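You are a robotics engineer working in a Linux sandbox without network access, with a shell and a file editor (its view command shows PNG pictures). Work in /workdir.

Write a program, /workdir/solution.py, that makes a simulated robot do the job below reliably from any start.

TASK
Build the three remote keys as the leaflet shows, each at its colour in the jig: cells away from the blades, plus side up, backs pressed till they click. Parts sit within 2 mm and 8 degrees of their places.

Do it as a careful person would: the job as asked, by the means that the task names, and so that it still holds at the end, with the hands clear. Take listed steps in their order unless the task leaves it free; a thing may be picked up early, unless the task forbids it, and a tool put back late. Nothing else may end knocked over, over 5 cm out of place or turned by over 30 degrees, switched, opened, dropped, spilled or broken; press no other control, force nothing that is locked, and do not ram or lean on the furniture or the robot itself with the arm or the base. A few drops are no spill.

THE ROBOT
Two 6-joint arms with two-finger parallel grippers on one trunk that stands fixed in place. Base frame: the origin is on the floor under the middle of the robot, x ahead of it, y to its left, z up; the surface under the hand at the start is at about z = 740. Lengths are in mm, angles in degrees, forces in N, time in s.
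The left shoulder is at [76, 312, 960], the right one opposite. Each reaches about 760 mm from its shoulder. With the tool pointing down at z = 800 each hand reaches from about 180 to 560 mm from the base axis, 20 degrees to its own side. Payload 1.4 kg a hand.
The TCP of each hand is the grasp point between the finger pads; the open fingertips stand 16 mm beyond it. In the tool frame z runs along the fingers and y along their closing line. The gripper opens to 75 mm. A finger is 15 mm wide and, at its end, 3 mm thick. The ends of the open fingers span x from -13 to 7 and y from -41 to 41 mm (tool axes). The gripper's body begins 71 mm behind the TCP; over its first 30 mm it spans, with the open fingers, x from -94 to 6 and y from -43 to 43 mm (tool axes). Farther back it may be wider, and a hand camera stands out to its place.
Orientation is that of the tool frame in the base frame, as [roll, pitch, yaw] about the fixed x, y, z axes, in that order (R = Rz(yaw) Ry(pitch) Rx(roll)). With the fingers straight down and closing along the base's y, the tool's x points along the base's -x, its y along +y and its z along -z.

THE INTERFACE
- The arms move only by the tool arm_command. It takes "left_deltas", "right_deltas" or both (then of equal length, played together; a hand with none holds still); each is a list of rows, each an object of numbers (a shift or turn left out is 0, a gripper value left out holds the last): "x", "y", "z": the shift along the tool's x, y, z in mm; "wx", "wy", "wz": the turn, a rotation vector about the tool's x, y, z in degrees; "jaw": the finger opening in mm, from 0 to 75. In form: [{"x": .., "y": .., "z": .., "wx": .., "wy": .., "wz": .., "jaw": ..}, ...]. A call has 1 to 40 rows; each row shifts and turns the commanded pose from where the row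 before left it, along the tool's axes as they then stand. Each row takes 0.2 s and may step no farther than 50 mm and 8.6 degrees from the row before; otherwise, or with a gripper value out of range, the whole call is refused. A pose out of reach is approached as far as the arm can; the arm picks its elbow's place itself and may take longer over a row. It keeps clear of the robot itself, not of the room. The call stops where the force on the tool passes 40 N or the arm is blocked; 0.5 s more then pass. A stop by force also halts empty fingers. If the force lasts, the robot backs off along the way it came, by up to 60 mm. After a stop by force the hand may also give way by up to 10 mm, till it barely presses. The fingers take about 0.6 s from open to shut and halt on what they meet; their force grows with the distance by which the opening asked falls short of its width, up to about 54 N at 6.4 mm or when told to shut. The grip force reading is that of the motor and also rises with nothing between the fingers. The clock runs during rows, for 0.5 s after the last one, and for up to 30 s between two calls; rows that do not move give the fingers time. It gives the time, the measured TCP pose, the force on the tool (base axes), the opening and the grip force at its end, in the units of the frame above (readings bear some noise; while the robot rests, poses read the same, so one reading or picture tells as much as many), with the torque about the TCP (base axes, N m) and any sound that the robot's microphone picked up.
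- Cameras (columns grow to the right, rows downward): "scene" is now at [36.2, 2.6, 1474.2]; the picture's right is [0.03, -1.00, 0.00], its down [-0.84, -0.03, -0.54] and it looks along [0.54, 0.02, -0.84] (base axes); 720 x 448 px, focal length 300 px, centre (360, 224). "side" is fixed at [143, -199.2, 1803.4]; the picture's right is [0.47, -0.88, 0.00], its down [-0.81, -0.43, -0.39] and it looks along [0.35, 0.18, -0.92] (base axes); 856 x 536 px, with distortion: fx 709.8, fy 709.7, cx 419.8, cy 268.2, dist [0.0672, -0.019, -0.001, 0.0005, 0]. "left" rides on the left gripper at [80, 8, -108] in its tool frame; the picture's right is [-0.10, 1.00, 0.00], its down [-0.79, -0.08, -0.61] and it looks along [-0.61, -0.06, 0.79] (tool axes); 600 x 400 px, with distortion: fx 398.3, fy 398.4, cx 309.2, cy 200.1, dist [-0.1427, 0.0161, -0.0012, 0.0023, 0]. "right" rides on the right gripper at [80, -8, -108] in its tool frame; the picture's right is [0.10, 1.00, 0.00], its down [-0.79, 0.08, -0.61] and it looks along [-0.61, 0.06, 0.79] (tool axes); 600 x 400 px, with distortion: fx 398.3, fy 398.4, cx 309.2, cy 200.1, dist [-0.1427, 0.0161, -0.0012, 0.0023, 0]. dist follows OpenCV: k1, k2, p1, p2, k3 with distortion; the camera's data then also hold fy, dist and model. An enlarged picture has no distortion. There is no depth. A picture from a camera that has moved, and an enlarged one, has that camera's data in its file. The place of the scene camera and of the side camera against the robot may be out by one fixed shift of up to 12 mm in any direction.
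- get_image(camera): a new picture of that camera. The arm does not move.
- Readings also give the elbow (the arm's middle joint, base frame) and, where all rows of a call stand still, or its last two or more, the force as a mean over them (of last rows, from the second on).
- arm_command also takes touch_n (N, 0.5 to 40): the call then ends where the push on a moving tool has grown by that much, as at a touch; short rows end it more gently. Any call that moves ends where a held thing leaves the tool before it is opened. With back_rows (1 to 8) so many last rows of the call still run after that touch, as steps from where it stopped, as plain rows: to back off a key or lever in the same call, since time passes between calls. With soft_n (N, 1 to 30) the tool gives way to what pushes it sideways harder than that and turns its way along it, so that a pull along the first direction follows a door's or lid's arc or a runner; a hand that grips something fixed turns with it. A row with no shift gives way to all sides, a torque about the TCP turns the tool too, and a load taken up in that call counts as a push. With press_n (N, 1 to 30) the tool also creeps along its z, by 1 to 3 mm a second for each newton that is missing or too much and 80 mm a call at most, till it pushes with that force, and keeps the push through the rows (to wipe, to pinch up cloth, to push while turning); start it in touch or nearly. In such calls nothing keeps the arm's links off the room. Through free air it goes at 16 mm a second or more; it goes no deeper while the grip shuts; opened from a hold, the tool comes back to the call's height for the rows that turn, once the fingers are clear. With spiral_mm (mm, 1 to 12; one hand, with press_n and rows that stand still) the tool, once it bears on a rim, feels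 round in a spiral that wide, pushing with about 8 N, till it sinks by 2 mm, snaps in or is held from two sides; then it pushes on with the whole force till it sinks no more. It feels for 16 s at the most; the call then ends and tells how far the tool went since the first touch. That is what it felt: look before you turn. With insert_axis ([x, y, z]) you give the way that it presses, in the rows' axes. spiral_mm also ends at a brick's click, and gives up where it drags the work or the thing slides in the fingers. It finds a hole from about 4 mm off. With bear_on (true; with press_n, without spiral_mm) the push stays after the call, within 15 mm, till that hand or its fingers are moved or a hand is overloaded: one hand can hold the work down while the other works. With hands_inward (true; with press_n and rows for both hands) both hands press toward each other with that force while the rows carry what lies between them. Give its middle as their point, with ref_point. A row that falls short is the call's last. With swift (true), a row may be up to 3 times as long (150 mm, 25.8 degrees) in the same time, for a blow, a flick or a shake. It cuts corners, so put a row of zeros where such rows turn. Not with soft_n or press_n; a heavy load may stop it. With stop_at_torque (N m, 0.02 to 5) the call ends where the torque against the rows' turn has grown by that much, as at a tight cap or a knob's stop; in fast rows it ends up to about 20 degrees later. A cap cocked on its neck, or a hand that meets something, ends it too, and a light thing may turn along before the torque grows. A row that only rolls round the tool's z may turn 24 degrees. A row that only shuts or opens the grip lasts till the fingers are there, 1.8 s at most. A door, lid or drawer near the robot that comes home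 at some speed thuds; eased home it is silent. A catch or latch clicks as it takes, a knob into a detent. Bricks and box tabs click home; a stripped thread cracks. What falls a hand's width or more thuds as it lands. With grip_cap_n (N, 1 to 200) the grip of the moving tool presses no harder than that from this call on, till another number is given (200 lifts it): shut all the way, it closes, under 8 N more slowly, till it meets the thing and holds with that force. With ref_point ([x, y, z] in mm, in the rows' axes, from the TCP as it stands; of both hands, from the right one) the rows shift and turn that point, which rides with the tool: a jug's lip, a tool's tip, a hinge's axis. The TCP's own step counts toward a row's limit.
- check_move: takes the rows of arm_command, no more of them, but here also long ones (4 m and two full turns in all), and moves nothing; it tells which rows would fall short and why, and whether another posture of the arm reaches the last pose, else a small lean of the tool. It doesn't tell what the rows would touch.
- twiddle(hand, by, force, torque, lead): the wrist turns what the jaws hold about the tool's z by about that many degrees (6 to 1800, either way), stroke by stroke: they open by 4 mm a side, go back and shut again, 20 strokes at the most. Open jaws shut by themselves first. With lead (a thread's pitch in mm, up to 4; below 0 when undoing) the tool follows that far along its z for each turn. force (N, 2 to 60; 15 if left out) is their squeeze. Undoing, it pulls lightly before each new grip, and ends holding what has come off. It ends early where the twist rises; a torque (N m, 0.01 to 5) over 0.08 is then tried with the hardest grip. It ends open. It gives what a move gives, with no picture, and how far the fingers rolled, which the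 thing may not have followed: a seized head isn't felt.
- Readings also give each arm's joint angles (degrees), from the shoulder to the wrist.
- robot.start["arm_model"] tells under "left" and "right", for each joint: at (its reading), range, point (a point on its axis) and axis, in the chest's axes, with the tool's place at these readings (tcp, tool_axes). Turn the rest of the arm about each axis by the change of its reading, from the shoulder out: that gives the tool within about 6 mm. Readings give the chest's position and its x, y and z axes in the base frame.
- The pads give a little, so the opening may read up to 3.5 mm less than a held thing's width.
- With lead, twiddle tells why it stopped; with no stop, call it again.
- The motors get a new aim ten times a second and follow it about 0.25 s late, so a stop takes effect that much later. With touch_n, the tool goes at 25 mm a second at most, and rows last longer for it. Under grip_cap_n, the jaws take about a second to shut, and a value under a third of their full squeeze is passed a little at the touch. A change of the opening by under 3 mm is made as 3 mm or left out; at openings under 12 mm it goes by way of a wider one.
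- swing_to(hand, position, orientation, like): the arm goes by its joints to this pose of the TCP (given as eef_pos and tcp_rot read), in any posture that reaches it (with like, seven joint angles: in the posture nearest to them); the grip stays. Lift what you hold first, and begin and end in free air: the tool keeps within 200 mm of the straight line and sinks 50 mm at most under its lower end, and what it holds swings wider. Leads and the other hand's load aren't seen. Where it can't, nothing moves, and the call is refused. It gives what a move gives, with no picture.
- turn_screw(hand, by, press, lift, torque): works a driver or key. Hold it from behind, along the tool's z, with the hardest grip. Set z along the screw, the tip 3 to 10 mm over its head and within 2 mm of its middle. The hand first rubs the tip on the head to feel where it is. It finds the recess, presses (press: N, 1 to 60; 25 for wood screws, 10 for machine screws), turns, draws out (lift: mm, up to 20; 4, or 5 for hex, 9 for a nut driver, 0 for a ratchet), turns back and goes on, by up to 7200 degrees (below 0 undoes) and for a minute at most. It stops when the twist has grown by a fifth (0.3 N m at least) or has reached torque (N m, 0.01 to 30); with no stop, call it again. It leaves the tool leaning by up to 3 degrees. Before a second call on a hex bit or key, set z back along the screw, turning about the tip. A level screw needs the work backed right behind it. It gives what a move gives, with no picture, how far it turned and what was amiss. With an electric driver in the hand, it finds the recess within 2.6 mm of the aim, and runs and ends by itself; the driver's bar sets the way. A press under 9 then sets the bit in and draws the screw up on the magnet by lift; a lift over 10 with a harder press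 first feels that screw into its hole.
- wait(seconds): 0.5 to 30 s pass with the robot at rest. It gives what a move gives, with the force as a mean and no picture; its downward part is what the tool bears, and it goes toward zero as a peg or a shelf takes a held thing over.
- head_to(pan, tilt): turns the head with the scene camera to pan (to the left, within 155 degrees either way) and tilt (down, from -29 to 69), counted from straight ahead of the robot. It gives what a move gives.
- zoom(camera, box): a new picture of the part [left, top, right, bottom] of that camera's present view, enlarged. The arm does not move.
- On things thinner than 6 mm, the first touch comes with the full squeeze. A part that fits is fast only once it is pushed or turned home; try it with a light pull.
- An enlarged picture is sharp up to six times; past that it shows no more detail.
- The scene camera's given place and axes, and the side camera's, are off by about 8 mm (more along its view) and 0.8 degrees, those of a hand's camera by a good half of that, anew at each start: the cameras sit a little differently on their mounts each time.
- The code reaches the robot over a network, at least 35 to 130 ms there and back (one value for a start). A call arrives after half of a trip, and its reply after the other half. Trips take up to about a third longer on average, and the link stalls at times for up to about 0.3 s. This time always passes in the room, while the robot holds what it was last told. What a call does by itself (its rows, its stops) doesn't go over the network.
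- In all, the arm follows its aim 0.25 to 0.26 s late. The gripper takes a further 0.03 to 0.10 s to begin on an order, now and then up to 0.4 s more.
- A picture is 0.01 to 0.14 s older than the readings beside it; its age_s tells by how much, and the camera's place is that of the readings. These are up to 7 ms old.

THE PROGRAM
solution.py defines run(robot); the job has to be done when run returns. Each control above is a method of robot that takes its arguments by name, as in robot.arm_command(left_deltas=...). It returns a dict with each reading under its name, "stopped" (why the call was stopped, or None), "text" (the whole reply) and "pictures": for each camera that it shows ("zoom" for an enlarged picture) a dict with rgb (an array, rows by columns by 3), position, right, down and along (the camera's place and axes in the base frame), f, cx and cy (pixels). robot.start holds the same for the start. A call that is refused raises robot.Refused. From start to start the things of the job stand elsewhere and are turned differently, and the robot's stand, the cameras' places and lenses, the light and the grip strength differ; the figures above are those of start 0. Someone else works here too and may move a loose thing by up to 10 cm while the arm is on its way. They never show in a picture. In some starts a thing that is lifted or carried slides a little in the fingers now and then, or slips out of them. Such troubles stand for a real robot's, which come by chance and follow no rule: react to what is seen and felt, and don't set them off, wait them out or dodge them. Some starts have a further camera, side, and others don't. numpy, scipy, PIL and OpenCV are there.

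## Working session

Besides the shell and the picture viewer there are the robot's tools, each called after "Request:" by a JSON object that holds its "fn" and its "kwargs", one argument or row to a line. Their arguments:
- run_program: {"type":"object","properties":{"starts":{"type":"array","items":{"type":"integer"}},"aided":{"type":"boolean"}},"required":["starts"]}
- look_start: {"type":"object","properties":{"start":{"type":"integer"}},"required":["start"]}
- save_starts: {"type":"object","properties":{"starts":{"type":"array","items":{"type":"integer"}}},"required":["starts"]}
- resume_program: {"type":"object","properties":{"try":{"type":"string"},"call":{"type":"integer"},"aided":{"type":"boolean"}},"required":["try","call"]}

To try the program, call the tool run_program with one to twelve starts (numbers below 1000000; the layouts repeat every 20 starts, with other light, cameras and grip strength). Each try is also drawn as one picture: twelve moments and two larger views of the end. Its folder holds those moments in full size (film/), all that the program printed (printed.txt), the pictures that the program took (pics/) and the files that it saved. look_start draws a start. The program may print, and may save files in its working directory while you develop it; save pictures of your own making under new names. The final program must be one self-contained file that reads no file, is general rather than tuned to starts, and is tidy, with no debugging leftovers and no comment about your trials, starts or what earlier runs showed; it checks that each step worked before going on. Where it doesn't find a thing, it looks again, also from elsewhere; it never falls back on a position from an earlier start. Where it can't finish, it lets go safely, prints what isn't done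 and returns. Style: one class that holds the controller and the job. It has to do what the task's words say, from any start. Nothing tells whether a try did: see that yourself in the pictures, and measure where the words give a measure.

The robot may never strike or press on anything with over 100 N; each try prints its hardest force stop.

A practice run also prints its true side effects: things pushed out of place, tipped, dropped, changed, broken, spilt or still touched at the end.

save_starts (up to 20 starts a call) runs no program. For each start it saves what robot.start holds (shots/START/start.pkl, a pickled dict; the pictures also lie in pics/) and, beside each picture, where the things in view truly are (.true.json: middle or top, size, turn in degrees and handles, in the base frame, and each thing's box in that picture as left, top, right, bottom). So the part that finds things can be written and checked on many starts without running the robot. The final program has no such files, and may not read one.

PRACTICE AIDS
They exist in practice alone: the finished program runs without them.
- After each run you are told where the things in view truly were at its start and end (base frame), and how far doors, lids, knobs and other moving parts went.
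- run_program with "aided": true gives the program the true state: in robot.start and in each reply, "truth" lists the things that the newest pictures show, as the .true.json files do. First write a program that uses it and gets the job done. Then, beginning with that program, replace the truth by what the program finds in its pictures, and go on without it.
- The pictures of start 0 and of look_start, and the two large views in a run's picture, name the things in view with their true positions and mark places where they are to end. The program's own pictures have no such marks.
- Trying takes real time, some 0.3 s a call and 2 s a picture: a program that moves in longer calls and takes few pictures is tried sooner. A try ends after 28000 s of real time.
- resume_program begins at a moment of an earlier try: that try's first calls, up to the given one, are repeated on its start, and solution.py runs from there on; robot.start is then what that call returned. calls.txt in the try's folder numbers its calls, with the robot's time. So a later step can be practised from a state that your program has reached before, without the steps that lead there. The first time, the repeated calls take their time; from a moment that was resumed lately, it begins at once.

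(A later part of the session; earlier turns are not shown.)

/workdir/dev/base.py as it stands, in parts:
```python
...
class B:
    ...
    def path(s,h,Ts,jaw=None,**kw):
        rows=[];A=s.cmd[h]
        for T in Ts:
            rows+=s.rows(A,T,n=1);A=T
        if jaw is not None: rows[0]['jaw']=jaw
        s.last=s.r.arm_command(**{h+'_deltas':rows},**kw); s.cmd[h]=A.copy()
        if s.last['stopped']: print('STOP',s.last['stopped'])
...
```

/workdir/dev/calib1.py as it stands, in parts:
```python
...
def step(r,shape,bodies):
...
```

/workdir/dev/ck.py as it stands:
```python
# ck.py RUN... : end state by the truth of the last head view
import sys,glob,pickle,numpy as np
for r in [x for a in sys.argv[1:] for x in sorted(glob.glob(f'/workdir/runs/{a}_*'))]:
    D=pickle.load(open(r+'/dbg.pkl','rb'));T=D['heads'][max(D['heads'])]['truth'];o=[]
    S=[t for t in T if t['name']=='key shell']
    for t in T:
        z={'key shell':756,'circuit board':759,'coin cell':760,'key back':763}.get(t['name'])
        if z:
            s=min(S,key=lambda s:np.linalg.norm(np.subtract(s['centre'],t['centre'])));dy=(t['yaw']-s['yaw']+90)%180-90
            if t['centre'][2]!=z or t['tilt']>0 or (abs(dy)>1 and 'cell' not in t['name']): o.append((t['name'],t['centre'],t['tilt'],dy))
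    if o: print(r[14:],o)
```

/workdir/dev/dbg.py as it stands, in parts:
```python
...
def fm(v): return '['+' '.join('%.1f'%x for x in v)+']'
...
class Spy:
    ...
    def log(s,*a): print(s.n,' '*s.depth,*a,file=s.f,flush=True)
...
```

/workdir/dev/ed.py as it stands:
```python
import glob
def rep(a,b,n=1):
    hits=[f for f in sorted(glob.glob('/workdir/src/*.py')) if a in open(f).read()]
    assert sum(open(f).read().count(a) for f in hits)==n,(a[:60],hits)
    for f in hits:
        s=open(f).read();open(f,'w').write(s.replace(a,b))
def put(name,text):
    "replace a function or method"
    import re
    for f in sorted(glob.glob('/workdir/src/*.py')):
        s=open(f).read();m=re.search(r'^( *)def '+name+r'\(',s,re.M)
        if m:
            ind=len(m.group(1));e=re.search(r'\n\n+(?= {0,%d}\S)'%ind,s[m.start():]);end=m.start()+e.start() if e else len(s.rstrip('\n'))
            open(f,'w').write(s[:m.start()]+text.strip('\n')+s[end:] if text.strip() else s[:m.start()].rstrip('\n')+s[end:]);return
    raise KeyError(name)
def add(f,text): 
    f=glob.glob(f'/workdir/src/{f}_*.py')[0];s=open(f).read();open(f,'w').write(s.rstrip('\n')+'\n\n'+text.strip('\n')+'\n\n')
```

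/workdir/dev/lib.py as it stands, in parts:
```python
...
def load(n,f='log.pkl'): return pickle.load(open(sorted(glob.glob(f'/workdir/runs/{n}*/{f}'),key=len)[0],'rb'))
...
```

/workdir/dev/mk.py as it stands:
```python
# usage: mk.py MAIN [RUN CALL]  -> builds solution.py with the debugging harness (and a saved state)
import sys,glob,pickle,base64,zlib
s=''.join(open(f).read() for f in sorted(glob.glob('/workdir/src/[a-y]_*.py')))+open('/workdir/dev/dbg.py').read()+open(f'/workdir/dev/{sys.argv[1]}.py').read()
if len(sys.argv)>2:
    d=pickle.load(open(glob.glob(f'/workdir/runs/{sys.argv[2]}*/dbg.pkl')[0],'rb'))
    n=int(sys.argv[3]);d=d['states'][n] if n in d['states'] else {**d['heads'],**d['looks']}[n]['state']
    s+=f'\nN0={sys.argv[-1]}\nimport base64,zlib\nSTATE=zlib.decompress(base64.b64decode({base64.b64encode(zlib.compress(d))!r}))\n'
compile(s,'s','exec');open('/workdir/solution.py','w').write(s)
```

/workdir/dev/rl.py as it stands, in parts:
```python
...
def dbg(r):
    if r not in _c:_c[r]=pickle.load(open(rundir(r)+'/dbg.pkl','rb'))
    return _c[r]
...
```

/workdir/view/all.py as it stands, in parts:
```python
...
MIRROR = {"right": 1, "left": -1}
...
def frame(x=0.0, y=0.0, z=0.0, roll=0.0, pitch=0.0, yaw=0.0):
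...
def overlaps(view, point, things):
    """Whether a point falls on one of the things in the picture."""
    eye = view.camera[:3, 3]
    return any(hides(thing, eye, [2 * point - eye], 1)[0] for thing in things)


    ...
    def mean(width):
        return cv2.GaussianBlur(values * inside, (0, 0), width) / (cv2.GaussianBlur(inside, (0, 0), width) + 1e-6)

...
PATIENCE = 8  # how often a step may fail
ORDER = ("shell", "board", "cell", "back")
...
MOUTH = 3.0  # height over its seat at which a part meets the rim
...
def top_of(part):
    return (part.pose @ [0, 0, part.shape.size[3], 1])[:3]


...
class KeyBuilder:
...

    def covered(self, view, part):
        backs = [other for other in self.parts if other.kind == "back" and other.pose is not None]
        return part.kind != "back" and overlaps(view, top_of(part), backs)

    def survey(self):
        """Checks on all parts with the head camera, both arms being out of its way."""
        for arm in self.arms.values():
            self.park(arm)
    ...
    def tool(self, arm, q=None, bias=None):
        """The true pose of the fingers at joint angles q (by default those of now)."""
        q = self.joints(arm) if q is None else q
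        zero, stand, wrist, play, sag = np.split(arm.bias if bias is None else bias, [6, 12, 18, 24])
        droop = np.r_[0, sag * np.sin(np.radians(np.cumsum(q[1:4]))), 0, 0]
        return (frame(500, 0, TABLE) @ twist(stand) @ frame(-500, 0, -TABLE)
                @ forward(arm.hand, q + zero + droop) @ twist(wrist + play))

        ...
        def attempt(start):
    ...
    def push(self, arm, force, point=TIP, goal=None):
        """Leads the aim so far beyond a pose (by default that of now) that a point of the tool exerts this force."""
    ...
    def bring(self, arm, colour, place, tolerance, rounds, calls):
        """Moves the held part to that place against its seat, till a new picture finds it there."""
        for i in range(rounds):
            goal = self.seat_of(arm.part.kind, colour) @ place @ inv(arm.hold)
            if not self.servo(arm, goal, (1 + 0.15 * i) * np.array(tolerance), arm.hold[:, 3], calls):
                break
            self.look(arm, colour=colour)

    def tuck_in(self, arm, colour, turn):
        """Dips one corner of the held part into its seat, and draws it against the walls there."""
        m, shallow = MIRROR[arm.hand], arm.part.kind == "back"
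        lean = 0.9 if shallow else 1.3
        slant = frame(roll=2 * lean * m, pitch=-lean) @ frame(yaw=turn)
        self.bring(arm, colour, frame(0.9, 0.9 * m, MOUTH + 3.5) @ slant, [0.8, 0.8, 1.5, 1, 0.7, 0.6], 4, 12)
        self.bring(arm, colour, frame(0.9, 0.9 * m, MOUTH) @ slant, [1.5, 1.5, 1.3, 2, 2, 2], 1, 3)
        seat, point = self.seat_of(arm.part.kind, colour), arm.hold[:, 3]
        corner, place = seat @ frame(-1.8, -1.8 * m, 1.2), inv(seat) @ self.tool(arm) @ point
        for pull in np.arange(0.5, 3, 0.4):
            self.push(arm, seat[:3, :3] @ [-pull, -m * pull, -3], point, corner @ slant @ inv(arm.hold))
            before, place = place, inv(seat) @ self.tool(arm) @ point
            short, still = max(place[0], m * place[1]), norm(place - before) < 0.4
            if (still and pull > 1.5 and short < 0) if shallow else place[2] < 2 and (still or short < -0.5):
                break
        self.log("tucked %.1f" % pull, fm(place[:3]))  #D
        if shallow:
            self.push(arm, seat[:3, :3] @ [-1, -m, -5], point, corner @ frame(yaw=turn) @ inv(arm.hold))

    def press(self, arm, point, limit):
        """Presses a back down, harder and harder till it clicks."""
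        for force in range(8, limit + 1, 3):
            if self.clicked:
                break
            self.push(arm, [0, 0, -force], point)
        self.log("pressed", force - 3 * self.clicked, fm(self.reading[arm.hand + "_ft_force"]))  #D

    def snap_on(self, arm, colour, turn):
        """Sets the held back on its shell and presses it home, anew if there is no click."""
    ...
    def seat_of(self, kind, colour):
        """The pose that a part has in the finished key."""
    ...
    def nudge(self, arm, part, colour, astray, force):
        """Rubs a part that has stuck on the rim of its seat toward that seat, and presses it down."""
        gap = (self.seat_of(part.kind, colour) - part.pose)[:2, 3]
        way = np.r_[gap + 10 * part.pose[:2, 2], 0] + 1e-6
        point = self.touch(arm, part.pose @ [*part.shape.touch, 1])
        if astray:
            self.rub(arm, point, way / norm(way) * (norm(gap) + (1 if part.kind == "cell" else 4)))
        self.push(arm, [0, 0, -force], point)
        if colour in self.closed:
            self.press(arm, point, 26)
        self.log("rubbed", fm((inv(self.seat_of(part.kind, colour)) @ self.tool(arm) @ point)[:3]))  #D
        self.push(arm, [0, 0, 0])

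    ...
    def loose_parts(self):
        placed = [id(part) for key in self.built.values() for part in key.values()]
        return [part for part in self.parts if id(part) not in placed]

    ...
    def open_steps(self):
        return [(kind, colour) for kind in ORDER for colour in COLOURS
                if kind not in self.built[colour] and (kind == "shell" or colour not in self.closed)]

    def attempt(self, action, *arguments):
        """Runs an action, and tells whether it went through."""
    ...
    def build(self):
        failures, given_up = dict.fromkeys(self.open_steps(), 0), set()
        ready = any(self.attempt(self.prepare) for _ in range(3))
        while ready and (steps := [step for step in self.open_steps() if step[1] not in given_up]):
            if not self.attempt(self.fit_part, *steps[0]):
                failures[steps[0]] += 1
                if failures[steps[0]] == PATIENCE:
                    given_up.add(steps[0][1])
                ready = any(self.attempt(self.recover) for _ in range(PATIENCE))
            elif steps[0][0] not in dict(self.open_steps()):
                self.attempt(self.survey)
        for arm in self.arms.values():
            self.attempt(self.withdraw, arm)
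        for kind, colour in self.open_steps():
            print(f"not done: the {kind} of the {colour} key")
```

View /workdir/view/a.png

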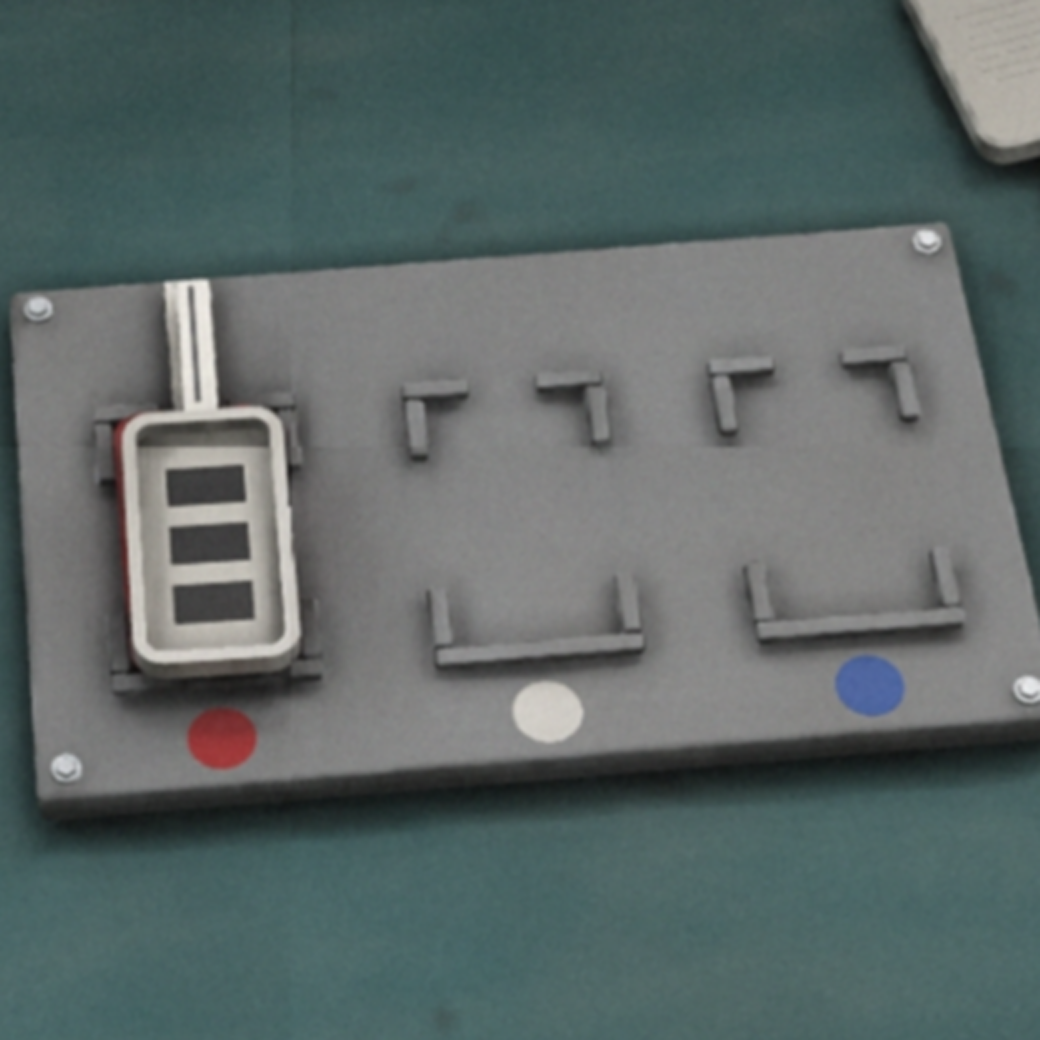

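```bash
cd /workdir/dev && export OMP_NUM_THREADS=1 && cp -r ../src /tmp/src_v4 && python3 - <<'E'
from ed import *
put('covered','''
    def covered(self, view, part):
        """Whether a loose part lies over this one."""
        higher = [other for other in self.loose_parts()
                  if other.pose is not None and top_of(other)[2] > top_of(part)[2] + 1]
        return overlaps(view, top_of(part), higher)
''')
put('press','''
    def press(self, arm, point, limit):
        """Presses a back down, harder and harder till it clicks, and then right home."""
        force = 8
        while force <= (22 if self.clicked else limit):
            self.push(arm, [0, 0, -force], point)
            self.log("pressed" if self.clicked and "snap" in str(self.reading.get("heard")) else "push", force, fm(self.reading[arm.hand + "_ft_force"]))  #D
            force += 6 if self.clicked else 3
''')
rep('''        if colour in self.closed:
            self.press(arm, point, 26)''','''        if colour in self.closed and not self.clicked:
            self.press(arm, point, 26)''')
rep('''            if not self.attempt(self.fit_part, *steps[0]):
                failures[steps[0]] += 1
                if failures[steps[0]] == PATIENCE:
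                    given_up.add(steps[0][1])
                ready = any(self.attempt(self.recover) for _ in range(PATIENCE))
            elif steps[0][0] not in dict(self.open_steps()):
''','''            kind, colour = min(steps, key=lambda step: (ORDER.index(step[0]), failures[step] // 2))
            if not self.attempt(self.fit_part, kind, colour):
                failures[kind, colour] += 1
                if failures[kind, colour] == PATIENCE:
                    given_up.add(colour)
                ready = any(self.attempt(self.recover) for _ in range(PATIENCE))
            elif kind not in dict(self.open_steps()):
''')
E
cd ..; dev/sm 057_start150; dev/lg 057_start150 1230 1400 | grep -A22 "INSERT" | cut -c1-170 | tail -26; dev/sm 044_start117
```

```text
== 057_start150 |17 shR SD INJECT !33 injected |43 shR |83 shW |118 shB SD INJECT !136 injected |146 shB SD SD |234 boR INJECT !250 injected |260 boR T287:2.9[-2.2 -1.5 2.2] |292 boW SD |346 boB SD TURN_OVER SEARCH |430 ceR INJECT !447 injected |457 ceR INJECT !506 injected |516 ceR (591 sl5.7 xy-1.2,0.5 0.83/1.0) N |610 ceW SD (718 sl1.8 xy1.2,0.4 0.99/0.99) N |731 ceB INJECT !784 injected |794 ceB SD TURN_OVER SEARCH N |995 baR DRAG SEARCH T1078:2.5[-2.6 -1.8 1.3] P8 1084:pop !1085 the red back has come off again |1095 baR T1135:2.5[-1.3 -2.1 0.7] P14 |1146 baW TURN_OVER SEARCH P11 (1225 sl9.6 xy-0.3,-0.5 0.86/0.82) |1225 baB T1266:2.9[-2.4 -2.8 0.3] P14 (1277 sl9.9 xy-0.4,-0.7 0.89/0.86) END 1277
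1250 INSERT right blue 0
1251 look r cam 0.84/372/1 jump 0.9 0.3 held 0.89 [-2.7 0 -20.1 -0.1 14.5 0.0] at [507.0 -232.1 797.0 -0.2 -0.7 -4.4]
1253 look r cam 0.83/297/1 jump 0.6 0.2 held 0.86 [-2.8 0 -20.1 -0.1 14.5 0.1] at [510.6 -231.2 770.6 -0.1 0.1 -4.3]
1253 SNAP_ON right blue 0
1253 TUCK_IN right blue 0
1255 servo 2 left [-0.6 0.7 0.9 0 0 0.0] F [4.4 1.4 -2.8]
1256 look r cam 0.81/299/1 jump 0.5 0.1 held 0.81 [-2.8 0 -20.1 -0.1 14.5 0.1] at [512.4 -230.7 765.9 1.7 -1.0 -4.6]
1256 servo 0 left [-0.2 0.7 1.2 -0.1 -0.1 0.1] F [4.4 1.4 -2.8]
1258 servo 2 left [-0.2 -0.1 -1.1 -0.1 0.1 0.0] F [-2.6 -0.1 0.5]
1259 look r cam 0.81/294/1 jump 0.9 0.2 held 0.83 [-2.8 0 -20.0 -0.1 14.5 0.1] at [511.6 -232.0 759.7 1.6 -0.6 -4.7]
1266 tucked 2.9 [-2.4 -2.8 0.3]
1268 jaw 30.0 36.8 57.7
1271 SOUND heard: snap ['stopped', 'text', 'time', 'chest position', 'chest axes', 'head pan, tilt', 'heard', 'truth', 'pictures']
1271 pressed 14 [1.3 -0.1 12.2]
1273 look r cam 0.80/272/1 jump 1.2 0.2 held 0.69 [-2.8 0 -20.0 -0.2 14.5 0.1] at [511.2 -233.4 757.9 0.1 -0.3 -4.6]
1273 LET_GO right 12
1274 jaw 50.0 49.9 0.1
1277 look r cam 0.83/294/1 jump 0.9 0.2
1277 SEATED? shell [3.4 -0.4 0.3 3.0 9.9] flat [-0.4 -0.7 -0.1] 0.89 0.86
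1277 SURVEY
== 044_start117 |17 shR |48 shW |85 shB SD |146 boR T176:2.9[-1.8 -4.0 2.8] (181 sl8.0 xy1.5,1.0 0.24/0.91) !181 the board of the red key doesn't go home |191 boR |223 boW |252 boB |292 ceR N (332 sl4.5 xy-0.9,0.5 0.97/0.97) |333 ceW N |381 ceB (451 sl11.2 xy1.0,-0.9 0.67/1.0) N |476 baR T510:2.9[-0.9 -3.3 2.0] P11 |520 baW T556:2.9[-2.1 -3.1 1.9] P11 |566 baB T593:2.9[-1.8 -2.9 1.0] P14 END 604
```

```bash
cd /workdir/dev && export OMP_NUM_THREADS=1 && sed -n 1,60p ../src/b_models.py; cat > /tmp/t2.py <<'E'
import sys;sys.path[:0]=['/workdir/dev','/workdir']
from rl import *
for r,a,b in(('057_start150',1250,1280),('044_start117',476,604)):
  D=dbg(r)
  for n in sorted(D['looks']):
    if a<=n<=b:
        T=D['looks'][n]['truth'] or []
        print(n,[(t['name'][-4:],t['centre'],t['tilt']) for t in T if t['name'] in('coin cell',) ])
E
python3 /tmp/t2.py
```

```text
# ---------------------------------------------------------------- shapes
# A part's frame lies in the middle of its underside, with x toward the blade. A shape is a set of
# edge samples (point, tangent, colour step, visibility rule), a set of convex solids, its size (length,
# width, corner radius, height), some spots on its face that show its colour, and a spot to touch it at.

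TABLE, TRAY_TOP, JIG_TOP, POST_TOP = 740.0, 746.0, 752.0, 755.0
NEST_PITCH, DOT_X, HOLDER_X, CELL_POST_X, POST_ROWS = 75.0, -52.0, -15.0, 65.8, (-64, 0, 64)
SHELL_FLOOR, SHELL_RIM, BOARD_TOP, HOLDER_RIM, CELL_TOP, BACK_LIP, BACK_TOP = 3.0, 8.0, 3.4, 7.0, 3.2, 1.8, 9.0
LEFT_POSTS = ((-45, 59.6, 19, 0), (CELL_POST_X, 11.7, 11.7, 5.85))  # x, length, width, corner radius
RIGHT_POSTS = ((-45, 53.4, 14, 0), (45, 53.4, 21.4, 0))
COLOURS = ("red", "white", "blue")
TINT = {"red": (1, -0.5, -0.5), "blue": (-0.7, -0.3, 1), "white": (1, 1, 1), "green": (-0.4, 1, -0.6),
        "gold": (0.9, 0.3, -0.6), "black": (-0.3, -1, -0.3), "holder": (0.6, -1, 0.4),
        "jig": (1, -0.2, -0.2), "tray": (0.3, -1, -1), "pad": (1, -0.5, 0.8)}
ALWAYS, FAR_SIDE, NEAR_SIDE = 0, -1, 1


def edge(point, tangent, tint, rule=ALWAYS, either=False):
    """One sample. Its tint grows toward the left of the tangent, or either way."""
    return np.r_[point, tangent / norm(tangent), TINT[tint] / norm(TINT[tint]), rule, either]


def outline(length, width, radius, z, tint, at=(0, 0), rule=ALWAYS, hole=False, either=False, step=3.5):
    """Samples round a level rectangle with rounded corners."""
    samples = []
    for k, (a, b) in enumerate(((length, width), (width, length)) * 2):
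        side = frame(*at, z, yaw=90 * k)
        straight, bends = int((b - 2 * radius) / step), int(np.ceil(1.57 * radius / step))
        spots = [frame(a / 2, (b - 2 * radius) * ((i + 0.5) / straight - 0.5)) for i in range(straight)]
        spots += [frame(a / 2 - radius, b / 2 - radius, yaw=90 * (i + 0.5) / bends) @ frame(radius)
                  for i in range(bends)]
        for spot in spots:
            spot = side @ spot
            samples.append(edge(spot[:3, 3], spot[:3, 1] * (-1 if hole else 1), tint, rule, either))
    return samples


def circle(radius, z, tint, **options):
    return outline(2 * radius, 2 * radius, radius, z, tint, **{"step": 2.5, **options})


def prism(length, width, radius, bottom, top, at=(0, 0), yaw=0.0):
    """The ten bounding planes of an upright block with rounded corners."""
    angle = np.radians(np.arange(0, 360, 45))
    c, s = np.cos(angle), np.sin(angle)
    reach = (length / 2 - radius) * abs(c) + (width / 2 - radius) * abs(s) + radius
    planes = np.r_[np.c_[c, s, 0 * c, -reach], [[0, 0, 1, -top], [0, 0, -1, bottom]]]
    return planes @ inv(frame(*at, yaw=yaw))


def shape(edges, solids, size=None, face=(), touch=None):
    return SimpleNamespace(edges=np.array(edges), solids=np.array(solids), size=size,
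                           face=[spot[:3] for spot in face], touch=touch)


def plate(length, width, thickness, tint, x=0.0):
    edges = outline(length, width, 0, -0.5, tint, (x, 0), FAR_SIDE, step=9)
    for a in (1, -1):
        for b in (1, -1):
            edges += circle(3.5, 1.1, "white", at=(x + a * (length / 2 - 6.4), b * (width / 2 - 6.4)), step=3)
1251 [('cell', [511.0, -152.0, 760.0], 0), ('cell', [516.0, -79.0, 760.0], 0), ('cell', [508.0, -226.0, 760.0], 0)]
1253 [('cell', [511.0, -152.0, 760.0], 0), ('cell', [516.0, -79.0, 760.0], 0), ('cell', [508.0, -226.0, 760.0], 0)]
1256 [('cell', [511.0, -152.0, 760.0], 0), ('cell', [516.0, -79.0, 760.0], 0), ('cell', [508.0, -226.0, 760.0], 0)]
1259 [('cell', [511.0, -152.0, 760.0], 0), ('cell', [516.0, -79.0, 760.0], 0), ('cell', [507.0, -226.0, 762.0], 4)]
1273 [('cell', [511.0, -152.0, 760.0], 0), ('cell', [516.0, -79.0, 760.0], 0), ('cell', [506.0, -227.0, 762.0], 2)]
1277 [('cell', [511.0, -152.0, 760.0], 0), ('cell', [516.0, -79.0, 760.0], 0), ('cell', [506.0, -227.0, 762.0], 2)]
478 [('cell', [485.0, 61.0, 760.0], 0), ('cell', [490.0, -13.0, 760.0], 0), ('cell', [494.0, -90.0, 760.0], 0)]
480 [('cell', [485.0, 61.0, 760.0], 0), ('cell', [490.0, -13.0, 760.0], 0), ('cell', [494.0, -90.0, 760.0], 0)]
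484 [('cell', [485.0, 61.0, 760.0], 0), ('cell', [490.0, -13.0, 760.0], 0), ('cell', [494.0, -90.0, 760.0], 0)]
490 [('cell', [485.0, 61.0, 760.0], 0), ('cell', [490.0, -13.0, 760.0], 0), ('cell', [494.0, -90.0, 760.0], 0)]
493 [('cell', [485.0, 61.0, 760.0], 0), ('cell', [490.0, -13.0, 760.0], 0), ('cell', [494.0, -90.0, 760.0], 0)]
495 [('cell', [485.0, 61.0, 760.0], 0), ('cell', [490.0, -13.0, 760.0], 0), ('cell', [494.0, -90.0, 760.0], 0)]
497 [('cell', [485.0, 61.0, 760.0], 0), ('cell', [490.0, -13.0, 760.0], 0), ('cell', [494.0, -90.0, 760.0], 0)]
501 [('cell', [485.0, 61.0, 760.0], 0), ('cell', [490.0, -13.0, 760.0], 0), ('cell', [494.0, -90.0, 760.0], 0)]
503 [('cell', [485.0, 61.0, 760.0], 0), ('cell', [490.0, -13.0, 760.0], 0), ('cell', [494.0, -90.0, 760.0], 0)]
516 [('cell', [485.0, 60.0, 760.0], 0), ('cell', [490.0, -13.0, 760.0], 0), ('cell', [494.0, -90.0, 760.0], 0)]
520 [('cell', [485.0, 60.0, 760.0], 0), ('cell', [490.0, -13.0, 760.0], 0), ('cell', [494.0, -90.0, 760.0], 0)]
522 [('cell', [485.0, 60.0, 760.0], 0), ('cell', [490.0, -13.0, 760.0], 0), ('cell', [494.0, -90.0, 760.0], 0)]
524 [('cell', [485.0, 60.0, 760.0], 0), ('cell', [490.0, -13.0, 760.0], 0), ('cell', [494.0, -90.0, 760.0], 0)]
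526 [('cell', [485.0, 60.0, 760.0], 0), ('cell', [490.0, -13.0, 760.0], 0), ('cell', [494.0, -90.0, 760.0], 0)]
535 [('cell', [485.0, 60.0, 760.0], 0), ('cell', [490.0, -13.0, 760.0], 0), ('cell', [494.0, -90.0, 760.0], 0)]
538 [('cell', [485.0, 60.0, 760.0], 0), ('cell', [490.0, -13.0, 760.0], 0), ('cell', [494.0, -90.0, 760.0], 0)]
540 [('cell', [485.0, 60.0, 760.0], 0), ('cell', [490.0, -13.0, 760.0], 0), ('cell', [494.0, -90.0, 760.0], 0)]
542 [('cell', [485.0, 60.0, 760.0], 0), ('cell', [490.0, -13.0, 760.0], 0), ('cell', [494.0, -90.0, 760.0], 0)]
547 [('cell', [485.0, 60.0, 760.0], 0), ('cell', [490.0, -13.0, 760.0], 0), ('cell', [494.0, -90.0, 760.0], 0)]
549 [('cell', [485.0, 60.0, 760.0], 0), ('cell', [490.0, -13.0, 760.0], 0), ('cell', [494.0, -90.0, 760.0], 0)]
562 [('cell', [485.0, 60.0, 760.0], 0), ('cell', [490.0, -14.0, 760.0], 1), ('cell', [494.0, -90.0, 760.0], 0)]
566 [('cell', [485.0, 60.0, 760.0], 0), ('cell', [490.0, -14.0, 760.0], 1), ('cell', [494.0, -90.0, 760.0], 0)]
568 [('cell', [485.0, 60.0, 760.0], 0), ('cell', [490.0, -14.0, 760.0], 1), ('cell', [494.0, -90.0, 760.0], 0)]
570 [('cell', [485.0, 60.0, 760.0], 0), ('cell', [490.0, -14.0, 760.0], 1), ('cell', [494.0, -90.0, 760.0], 0)]
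572 [('cell', [485.0, 60.0, 760.0], 0), ('cell', [490.0, -14.0, 760.0], 1), ('cell', [494.0, -90.0, 760.0], 0)]
575 [('cell', [485.0, 60.0, 760.0], 0), ('cell', [490.0, -14.0, 760.0], 1), ('cell', [494.0, -90.0, 760.0], 0)]
578 [('cell', [485.0, 60.0, 760.0], 0), ('cell', [490.0, -14.0, 760.0], 1), ('cell', [494.0, -90.0, 760.0], 0)]
580 [('cell', [485.0, 60.0, 760.0], 0), ('cell', [490.0, -14.0, 760.0], 1), ('cell', [494.0, -90.0, 760.0], 0)]
582 [('cell', [485.0, 60.0, 760.0], 0), ('cell', [490.0, -14.0, 760.0], 1), ('cell', [494.0, -90.0, 760.0], 0)]
584 [('cell', [485.0, 60.0, 760.0], 0), ('cell', [490.0, -14.0, 760.0], 1), ('cell', [494.0, -90.0, 760.0], 0)]
586 [('cell', [485.0, 60.0, 760.0], 0), ('cell', [490.0, -14.0, 760.0], 1), ('cell', [494.0, -90.0, 761.0], 11)]
600 [('cell', [485.0, 60.0, 760.0], 0), ('cell', [490.0, -14.0, 760.0], 1), ('cell', [492.0, -90.0, 762.0], 2)]
604 [('cell', [485.0, 60.0, 760.0], 0), ('cell', [490.0, -14.0, 760.0], 1), ('cell', [492.0, -90.0, 762.0], 2)]
```

```bash
cd /workdir/dev && export OMP_NUM_THREADS=1 && cat > /tmp/t3.py <<'E'
import glob,pickle,re,numpy as np
rows=[]
for r in sorted(glob.glob('/workdir/runs/0[2-5]*')):
    try:L=open(r+'/log.txt').read().split('\n');D=pickle.load(open(r+'/dbg.pkl','rb'))
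    except Exception:continue
    snap=False;looks=[]
    for l in L:
        w=l.split()
        if len(w)<2:continue
        if w[1]=='SNAP_ON':snap=True;hand=w[2]
        if w[1]=='TUCK_IN':looks=[]
        if w[1] in('LET_GO','TROUBLE'):snap=False
        if snap and w[1]=='look':looks.append(int(w[0]))
        if snap and w[1]=='tucked' and looks:
            n=looks[-1];T=D['looks'].get(n,{}).get('truth')
            if not T:continue
            st=pickle.loads(D['looks'][n]['state']);a=st['arms'][hand];P=D['looks'][n]['tool']@a['hold']
            near=lambda nm:min([t for t in T if t['name']==nm],key=lambda t:np.linalg.norm(np.array(t['centre'])-P[:3,3]),default=None)
            b,s,c,bo=map(near,('key back','key shell','coin cell','circuit board'))
            if None in(b,s,c,bo):continue
            y=np.radians(s['yaw']+90);R=np.array([[np.cos(y),np.sin(y)],[-np.sin(y),np.cos(y)]])
            d=R@(np.array(b['centre'])-s['centre'])[:2]+[20,0];e=R@(np.array(b['centre'])-bo['centre'])[:2]
            if abs(d).max()>8:continue
            rows.append((r[14:],n,hand,a['width'],*d,*e,b['centre'][2],b['tilt'],(b['yaw']-s['yaw']+90)%180-90,s['centre'][2],s['tilt'],bo['centre'][2],bo['tilt'],c['centre'][2],c['tilt']))
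pickle.dump(rows,open('/tmp/hop.pkl','wb'))
for x in rows:
    if x[-1]>1 or x[-2]>760:print(*x[:4],'d %.1f %.1f e %.1f %.1f'%x[4:8],'back',*x[8:11],'shell',*x[11:13],'board',*x[13:15],'cell',*x[15:])
A=np.array([x[4:] for x in rows],float);bad=(A[:,-1]>1)|(A[:,-2]>760)
np.set_printoptions(precision=2,suppress=True,linewidth=200)
print(len(A),bad.sum());print(A[bad].mean(0));print(A[~bad].mean(0));print(A[~bad].std(0))
for z in range(763,771):print(z,(A[:,4]==z).sum(),(bad&(A[:,4]==z)).sum())
E
python3 /tmp/t3.py
```

```text
029_start0 475 right 68 d 2.0 0.6 e 2.1 0.8 back 767.0 1 1.0 shell 756.0 0 board 760.0 4 cell 760.0 4
029_start31 465 right 38 d 0.0 1.7 e 0.1 2.0 back 767.0 2 0.0 shell 756.0 0 board 759.0 6 cell 760.0 6
029_start31 521 right 68 d -0.0 -0.3 e 0.0 0.0 back 766.0 1 0.0 shell 757.0 3 board 759.0 3 cell 760.0 3
029_start6 631 right 38 d 0.0 1.0 e -0.1 -1.0 back 766.0 2 0.0 shell 756.0 0 board 760.0 9 cell 761.0 9
029_start6 673 right 38 d 1.0 1.0 e 1.1 0.9 back 767.0 2 0.0 shell 756.0 0 board 760.0 8 cell 761.0 8
031_start28 539 right 38 d 0.7 2.0 e 0.8 2.1 back 767.0 2 1.0 shell 756.0 0 board 760.0 9 cell 761.0 9
031_start39 625 left 38 d 0.9 -0.0 e 1.1 0.9 back 767.0 2 0.0 shell 756.0 0 board 760.0 5 cell 760.0 5
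032_start41 920 right 68 d -1.0 -1.0 e -2.0 -0.0 back 768.0 0 0.0 shell 757.0 1 board 761.0 4 cell 761.0 176
035_start42 723 right 38 d 2.0 3.0 e 3.0 4.0 back 767.0 3 0.0 shell 756.0 0 board 759.0 2 cell 760.0 2
035_start43 789 right 38 d 0.0 1.1 e -0.8 2.1 back 766.0 2 0.0 shell 756.0 0 board 760.0 11 cell 761.0 11
036_start61 525 right 38 d 2.0 2.0 e 1.0 2.0 back 767.0 2 1.0 shell 756.0 0 board 759.0 4 cell 760.0 4
036_start62 527 right 38 d 1.0 1.0 e 2.0 1.0 back 767.0 2 0.0 shell 756.0 0 board 760.0 4 cell 760.0 4
036_start63 591 right 68 d 2.0 0.9 e 2.2 1.8 back 767.0 1 2.0 shell 756.0 0 board 761.0 5 cell 760.0 5
036_start63 609 right 68 d 2.0 0.9 e 3.2 1.7 back 767.0 1 2.0 shell 756.0 0 board 760.0 5 cell 760.0 5
036_start67 631 right 68 d 2.0 0.1 e 1.9 1.1 back 767.0 1 -1.0 shell 756.0 0 board 759.0 2 cell 760.0 2
036_start69 614 right 38 d 1.8 1.4 e 2.0 0.2 back 767.0 2 0.0 shell 756.0 0 board 760.0 4 cell 760.0 4
037_start68 549 left 38 d 2.1 -1.6 e 3.1 -0.7 back 767.0 2 0.0 shell 756.0 0 board 760.0 4 cell 760.0 4
037_start68 603 right 38 d 1.8 1.4 e 0.8 2.1 back 766.0 2 0.0 shell 756.0 0 board 760.0 11 cell 761.0 11
037_start73 678 right 38 d 2.0 0.3 e 2.0 -0.0 back 767.0 2 0.0 shell 756.0 0 board 760.0 3 cell 760.0 3
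037_start76 669 right 38 d 3.0 2.7 e 1.9 3.0 back 768.0 2 0.0 shell 756.0 0 board 759.0 2 cell 760.0 2
037_start77 586 right 38 d 1.1 3.0 e 0.1 2.0 back 766.0 3 0.0 shell 756.0 0 board 760.0 9 cell 761.0 9
038_start47 902 right 68 d 2.0 0.1 e 3.0 0.2 back 767.0 1 -1.0 shell 756.0 0 board 760.0 4 cell 760.0 4
040_start46 877 right 38 d 2.0 0.9 e 2.0 0.9 back 767.0 3 0.0 shell 756.0 0 board 760.0 3 cell 760.0 3
044_start115 599 right 38 d 3.0 2.3 e 3.1 2.9 back 767.0 2 0.0 shell 756.0 0 board 759.0 2 cell 760.0 2
044_start116 568 right 38 d 2.0 1.7 e 2.0 2.0 back 767.0 2 1.0 shell 756.0 0 board 759.0 3 cell 760.0 3
044_start117 586 right 38 d 1.1 2.0 e 0.1 2.0 back 766.0 2 0.0 shell 756.0 0 board 760.0 11 cell 761.0 11
044_start121 729 right 68 d 1.0 1.0 e 2.0 2.0 back 766.0 1 1.0 shell 756.0 0 board 760.0 4 cell 760.0 4
044_start124 601 right 38 d 0.0 1.1 e 0.2 2.0 back 766.0 2 0.0 shell 756.0 0 board 760.0 10 cell 761.0 10
048_start134 550 right 68 d 1.0 0.7 e 1.0 -1.0 back 765.0 1 -1.0 shell 756.0 1 board 759.0 1 cell 761.0 2
048_start134 599 left 38 d 3.0 -2.3 e 3.0 -1.9 back 767.0 2 -1.0 shell 756.0 0 board 759.0 2 cell 760.0 2
048_start141 719 right 38 d 0.0 2.0 e 0.0 1.0 back 766.0 2 0.0 shell 756.0 0 board 760.0 8 cell 761.0 8
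049_start145 606 right 38 d 0.9 1.0 e 1.9 1.1 back 767.0 2 1.0 shell 756.0 0 board 759.0 2 cell 760.0 2
049_start145 645 right 38 d -0.1 1.0 e 1.0 0.1 back 766.0 2 1.0 shell 757.0 2 board 759.0 2 cell 761.0 2
049_start145 705 right 38 d -0.1 1.0 e 0.0 0.0 back 766.0 2 0.0 shell 757.0 2 board 759.0 2 cell 760.0 2
049_start148 590 right 38 d 2.7 2.5 e 1.7 3.2 back 767.0 2 0.0 shell 756.0 0 board 759.0 3 cell 760.0 3
049_start148 631 right 68 d 1.8 1.1 e 3.0 0.3 back 767.0 1 0.0 shell 756.0 0 board 760.0 5 cell 760.0 5
053_start136 940 right 38 d 0.0 -0.3 e 1.0 -2.0 back 765.0 2 2.0 shell 756.0 0 board 760.0 9 cell 761.0 9
053_start136 960 right 38 d -0.0 1.7 e 1.0 1.0 back 766.0 2 1.0 shell 756.0 0 board 760.0 8 cell 761.0 9
053_start136 1000 right 38 d 2.0 0.7 e 2.0 1.0 back 767.0 2 0.0 shell 756.0 0 board 759.0 5 cell 760.0 5
054_start155 661 left 38 d 1.0 -1.7 e 1.0 -2.0 back 767.0 2 -1.0 shell 756.0 0 board 759.0 5 cell 761.0 5
055_start156 629 right 38 d 0.0 2.0 e -1.0 2.0 back 767.0 2 0.0 shell 756.0 0 board 760.0 9 cell 761.0 9
055_start156 774 right 38 d 2.0 2.7 e 2.9 4.1 back 767.0 2 1.0 shell 756.0 0 board 759.0 2 cell 760.0 2
056_start140 1372 right 38 d 1.0 0.7 e 2.1 0.8 back 767.0 2 1.0 shell 756.0 0 board 760.0 5 cell 760.0 5
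056_start152 1000 right 68 d 1.0 -0.3 e 2.0 0.0 back 767.0 2 0.0 shell 756.0 0 board 761.0 5 cell 760.0 5
056_start154 1092 right 68 d 2.0 1.7 e 3.0 2.1 back 767.0 1 -1.0 shell 756.0 0 board 759.0 2 cell 760.0 2
056_start157 1043 right 38 d 2.0 0.9 e 2.0 0.9 back 766.0 2 1.0 shell 756.0 0 board 759.0 2 cell 760.0 2
057_start148 891 right 38 d 1.8 1.4 e 2.9 1.3 back 767.0 2 -1.0 shell 756.0 0 board 760.0 4 cell 760.0 4
057_start150 1259 right 38 d -0.1 0.6 e 0.0 0.0 back 765.0 2 0.0 shell 756.0 0 board 759.0 0 cell 762.0 4
319 48
[  1.24   0.98   1.43   1.04 766.65   1.81   0.21 756.08   0.19 759.65   4.83 760.38   8.54]
[  0.25   0.24   0.11   0.21 765.87   1.73   0.19 756.     0.02 758.97   0.04 759.98   0.06]
[1.04 0.79 1.12 0.91 2.11 0.55 0.63 0.   0.15 0.18 0.21 0.15 0.23]
763 0 0
764 27 0
765 107 3
766 87 13
767 77 30
768 18 2
769 1 0
770 0 0
```

```bash
cd /workdir/dev && export OMP_NUM_THREADS=1 && cp -r ../src /tmp/src_v5 && python3 - <<'E'
from ed import *
put('tuck_in','''
    def tuck_in(self, arm, colour, turn):
        """Dips one corner of the held part into its seat, and draws it against the walls there.

        A back dips its far end, since its near lip could land on the cell's holder and tip the board.
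        """
        shallow = arm.part.kind == "back"
        way, lean = np.array([1 if shallow else -1, -MIRROR[arm.hand]]), 0.9 if shallow else 1.3
        slant = frame(roll=-2 * lean * way[1], pitch=lean * way[0]) @ frame(yaw=turn)
        self.bring(arm, colour, frame(*-0.9 * way, MOUTH + 3.5) @ slant, [0.8, 0.8, 1.5, 1, 0.7, 0.6], 4, 12)
        self.bring(arm, colour, frame(*-0.9 * way, MOUTH) @ slant, [1.5, 1.5, 1.3, 2, 2, 2], 1, 3)
        seat, point = self.seat_of(arm.part.kind, colour), arm.hold[:, 3]
        corner, place = seat @ frame(*1.8 * way, 1.2), inv(seat) @ self.tool(arm) @ point
        self.log("mouth", fm(place[:3]))  #D
        for pull in np.arange(0.5, 3, 0.4):
            self.push(arm, seat[:3, :3] @ [*pull * way, -3], point, corner @ slant @ inv(arm.hold))
            before, place = place, inv(seat) @ self.tool(arm) @ point
            self.log("pull %.1f" % pull, fm(place[:3]))  #D
            short, still = max(-way * place[:2]), norm(place - before) < 0.4
            if (still and pull > 1.5 and short < 0) if shallow else place[2] < 2 and (still or short < -0.5):
                break
        self.log("tucked %.1f" % pull, fm(place[:3]))  #D
        if shallow:
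            self.push(arm, seat[:3, :3] @ [*way, -5], point, corner @ frame(yaw=turn) @ inv(arm.hold))
''')
E
cat > /tmp/t4.py <<'E'
import glob,sys,collections
c=collections.Counter();P=collections.Counter()
for a in sys.argv[1:]:
  for r in sorted(glob.glob(f'/workdir/runs/{a}*/log.txt')):
    n=None
    for l in open(r):
        w=l.split()
        if len(w)<2:continue
        if w[1]=='SNAP_ON':n=0
        if w[1]=='TUCK_IN' and n is not None:n+=1
        if w[1]=='pressed':P[int(w[2])]+=1
        if w[1] in('LET_GO','TROUBLE') and n is not None:c[n if w[1]=='LET_GO' else 'x']+=1;n=None
print(c,sorted(P.items()))
E
python3 /tmp/t4.py 03 04 05; cd ..; python3 dev/mk.py m2 044_start117 476 476
```

```text
Counter({1: 271, 2: 5, 'x': 2, 3: 1}) [(5, 2), (8, 6), (11, 175), (14, 88), (17, 6), (20, 1), (23, 7), (26, 1), (29, 1), (32, 1)]
```

Request:
{"fn": "resume_program", "kwargs": {
  "try": "044_start117",
  "call": 476,
  "aided": true
}}

```text
start 117: the program ran to its end; ended at 664 s after 142 calls; force stops 0; side effects: none; picture: runs/062_start117/film.png
truly, at the start (base frame, mm): key shell middle [500.0, 231.0, 759.0], turned -93.0 degrees; circuit board middle [493.0, -196.0, 759.0], turned -87.0 degrees; coin cell middle [580.0, 299.0, 757.0], turned -87.0 degrees; key shell middle [495.0, 168.0, 759.0], turned -89.0 degrees; circuit board middle [498.0, -258.0, 759.0], turned -86.0 degrees; coin cell middle [583.0, 235.0, 757.0], turned -87.0 degrees; key shell middle [488.0, 294.0, 759.0], turned -88.0 degrees; circuit board middle [500.0, -323.0, 759.0], turned -87.0 degrees; coin cell middle [586.0, 196.0, 748.0], turned -93.0 degrees; key back middle [591.0, -425.0, 744.0], turned -143.0 degrees; key back middle [583.0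, -191.0, 754.0], turned -87.0 degrees; key back middle [586.0, -258.0, 754.0], turned -87.0 degrees
truly, at the end (base frame, mm): key shell middle [521.0, 62.0, 756.0], turned -87.0 degrees; circuit board middle [501.0, 61.0, 759.0], turned -87.0 degrees; coin cell middle [486.0, 61.0, 760.0], turned -119.0 degrees; key shell middle [525.0, -13.0, 756.0], turned -87.0 degrees; circuit board middle [509.0, -90.0, 759.0], turned -87.0 degrees; coin cell middle [490.0, -15.0, 760.0], turned -123.0 degrees; key shell middle [528.0, -88.0, 756.0], turned -87.0 degrees; circuit board middle [505.0, -15.0, 759.0], turned -87.0 degrees; coin cell middle [494.0, -91.0, 760.0], turned -87.0 degrees; key back middle [501.0, 61.0, 763.0], turned -87.0 degrees; key back middle [505.0, -14.0, 763.0], turned -87.0 degrees; key back middle [508.0, -89.0, 763.0], turned -87.0 degrees
```

```bash
cd /workdir; dev/lg 062_start117 470 900 | grep -E "mouth|pull|press|TROUB|SNAP|pop" | cut -c1-100 | tr '\n' ';'; python3 dev/ck.py 062
```

```text
500 SNAP_ON right red 0;508 mouth [-0.9 1.0 4.4];509 pull 0.5 [1.5 -1.6 1.8];510 pull 0.9 [1.5 -1.5 2.1];511 pull 1.3 [2.3 -2.0 1.7];512 pull 1.7 [2.5 -1.9 1.9];516 pressed 11 [5.3 3.6 10.0];539 SNAP_ON right white 180;552 mouth [-2.2 0.2 2.4];553 pull 0.5 [1.1 -1.9 1.0];554 pull 0.9 [1.6 -1.9 1.1];555 pull 1.3 [1.6 -2.0 0.9];556 pull 1.7 [1.6 -2.3 0.5];557 pull 2.1 [1.7 -2.1 0.6];561 pressed 11 [-5.8 -3.1 9.8];586 SNAP_ON right blue 180;592 mouth [0.3 1.8 3.8];593 pull 0.5 [0.9 -1.2 1.3];594 pull 0.9 [1.3 -1.1 1.1];595 pull 1.3 [1.5 -1.2 0.6];596 pull 1.7 [2.0 -1.2 1.1];597 pull 2.1 [2.0 -1.3 1.1];601 pressed 11 [-2.0 1.0 10.6];
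```

```bash
cd /workdir; python3 dev/mk.py m1
```

```text
(no output)
```

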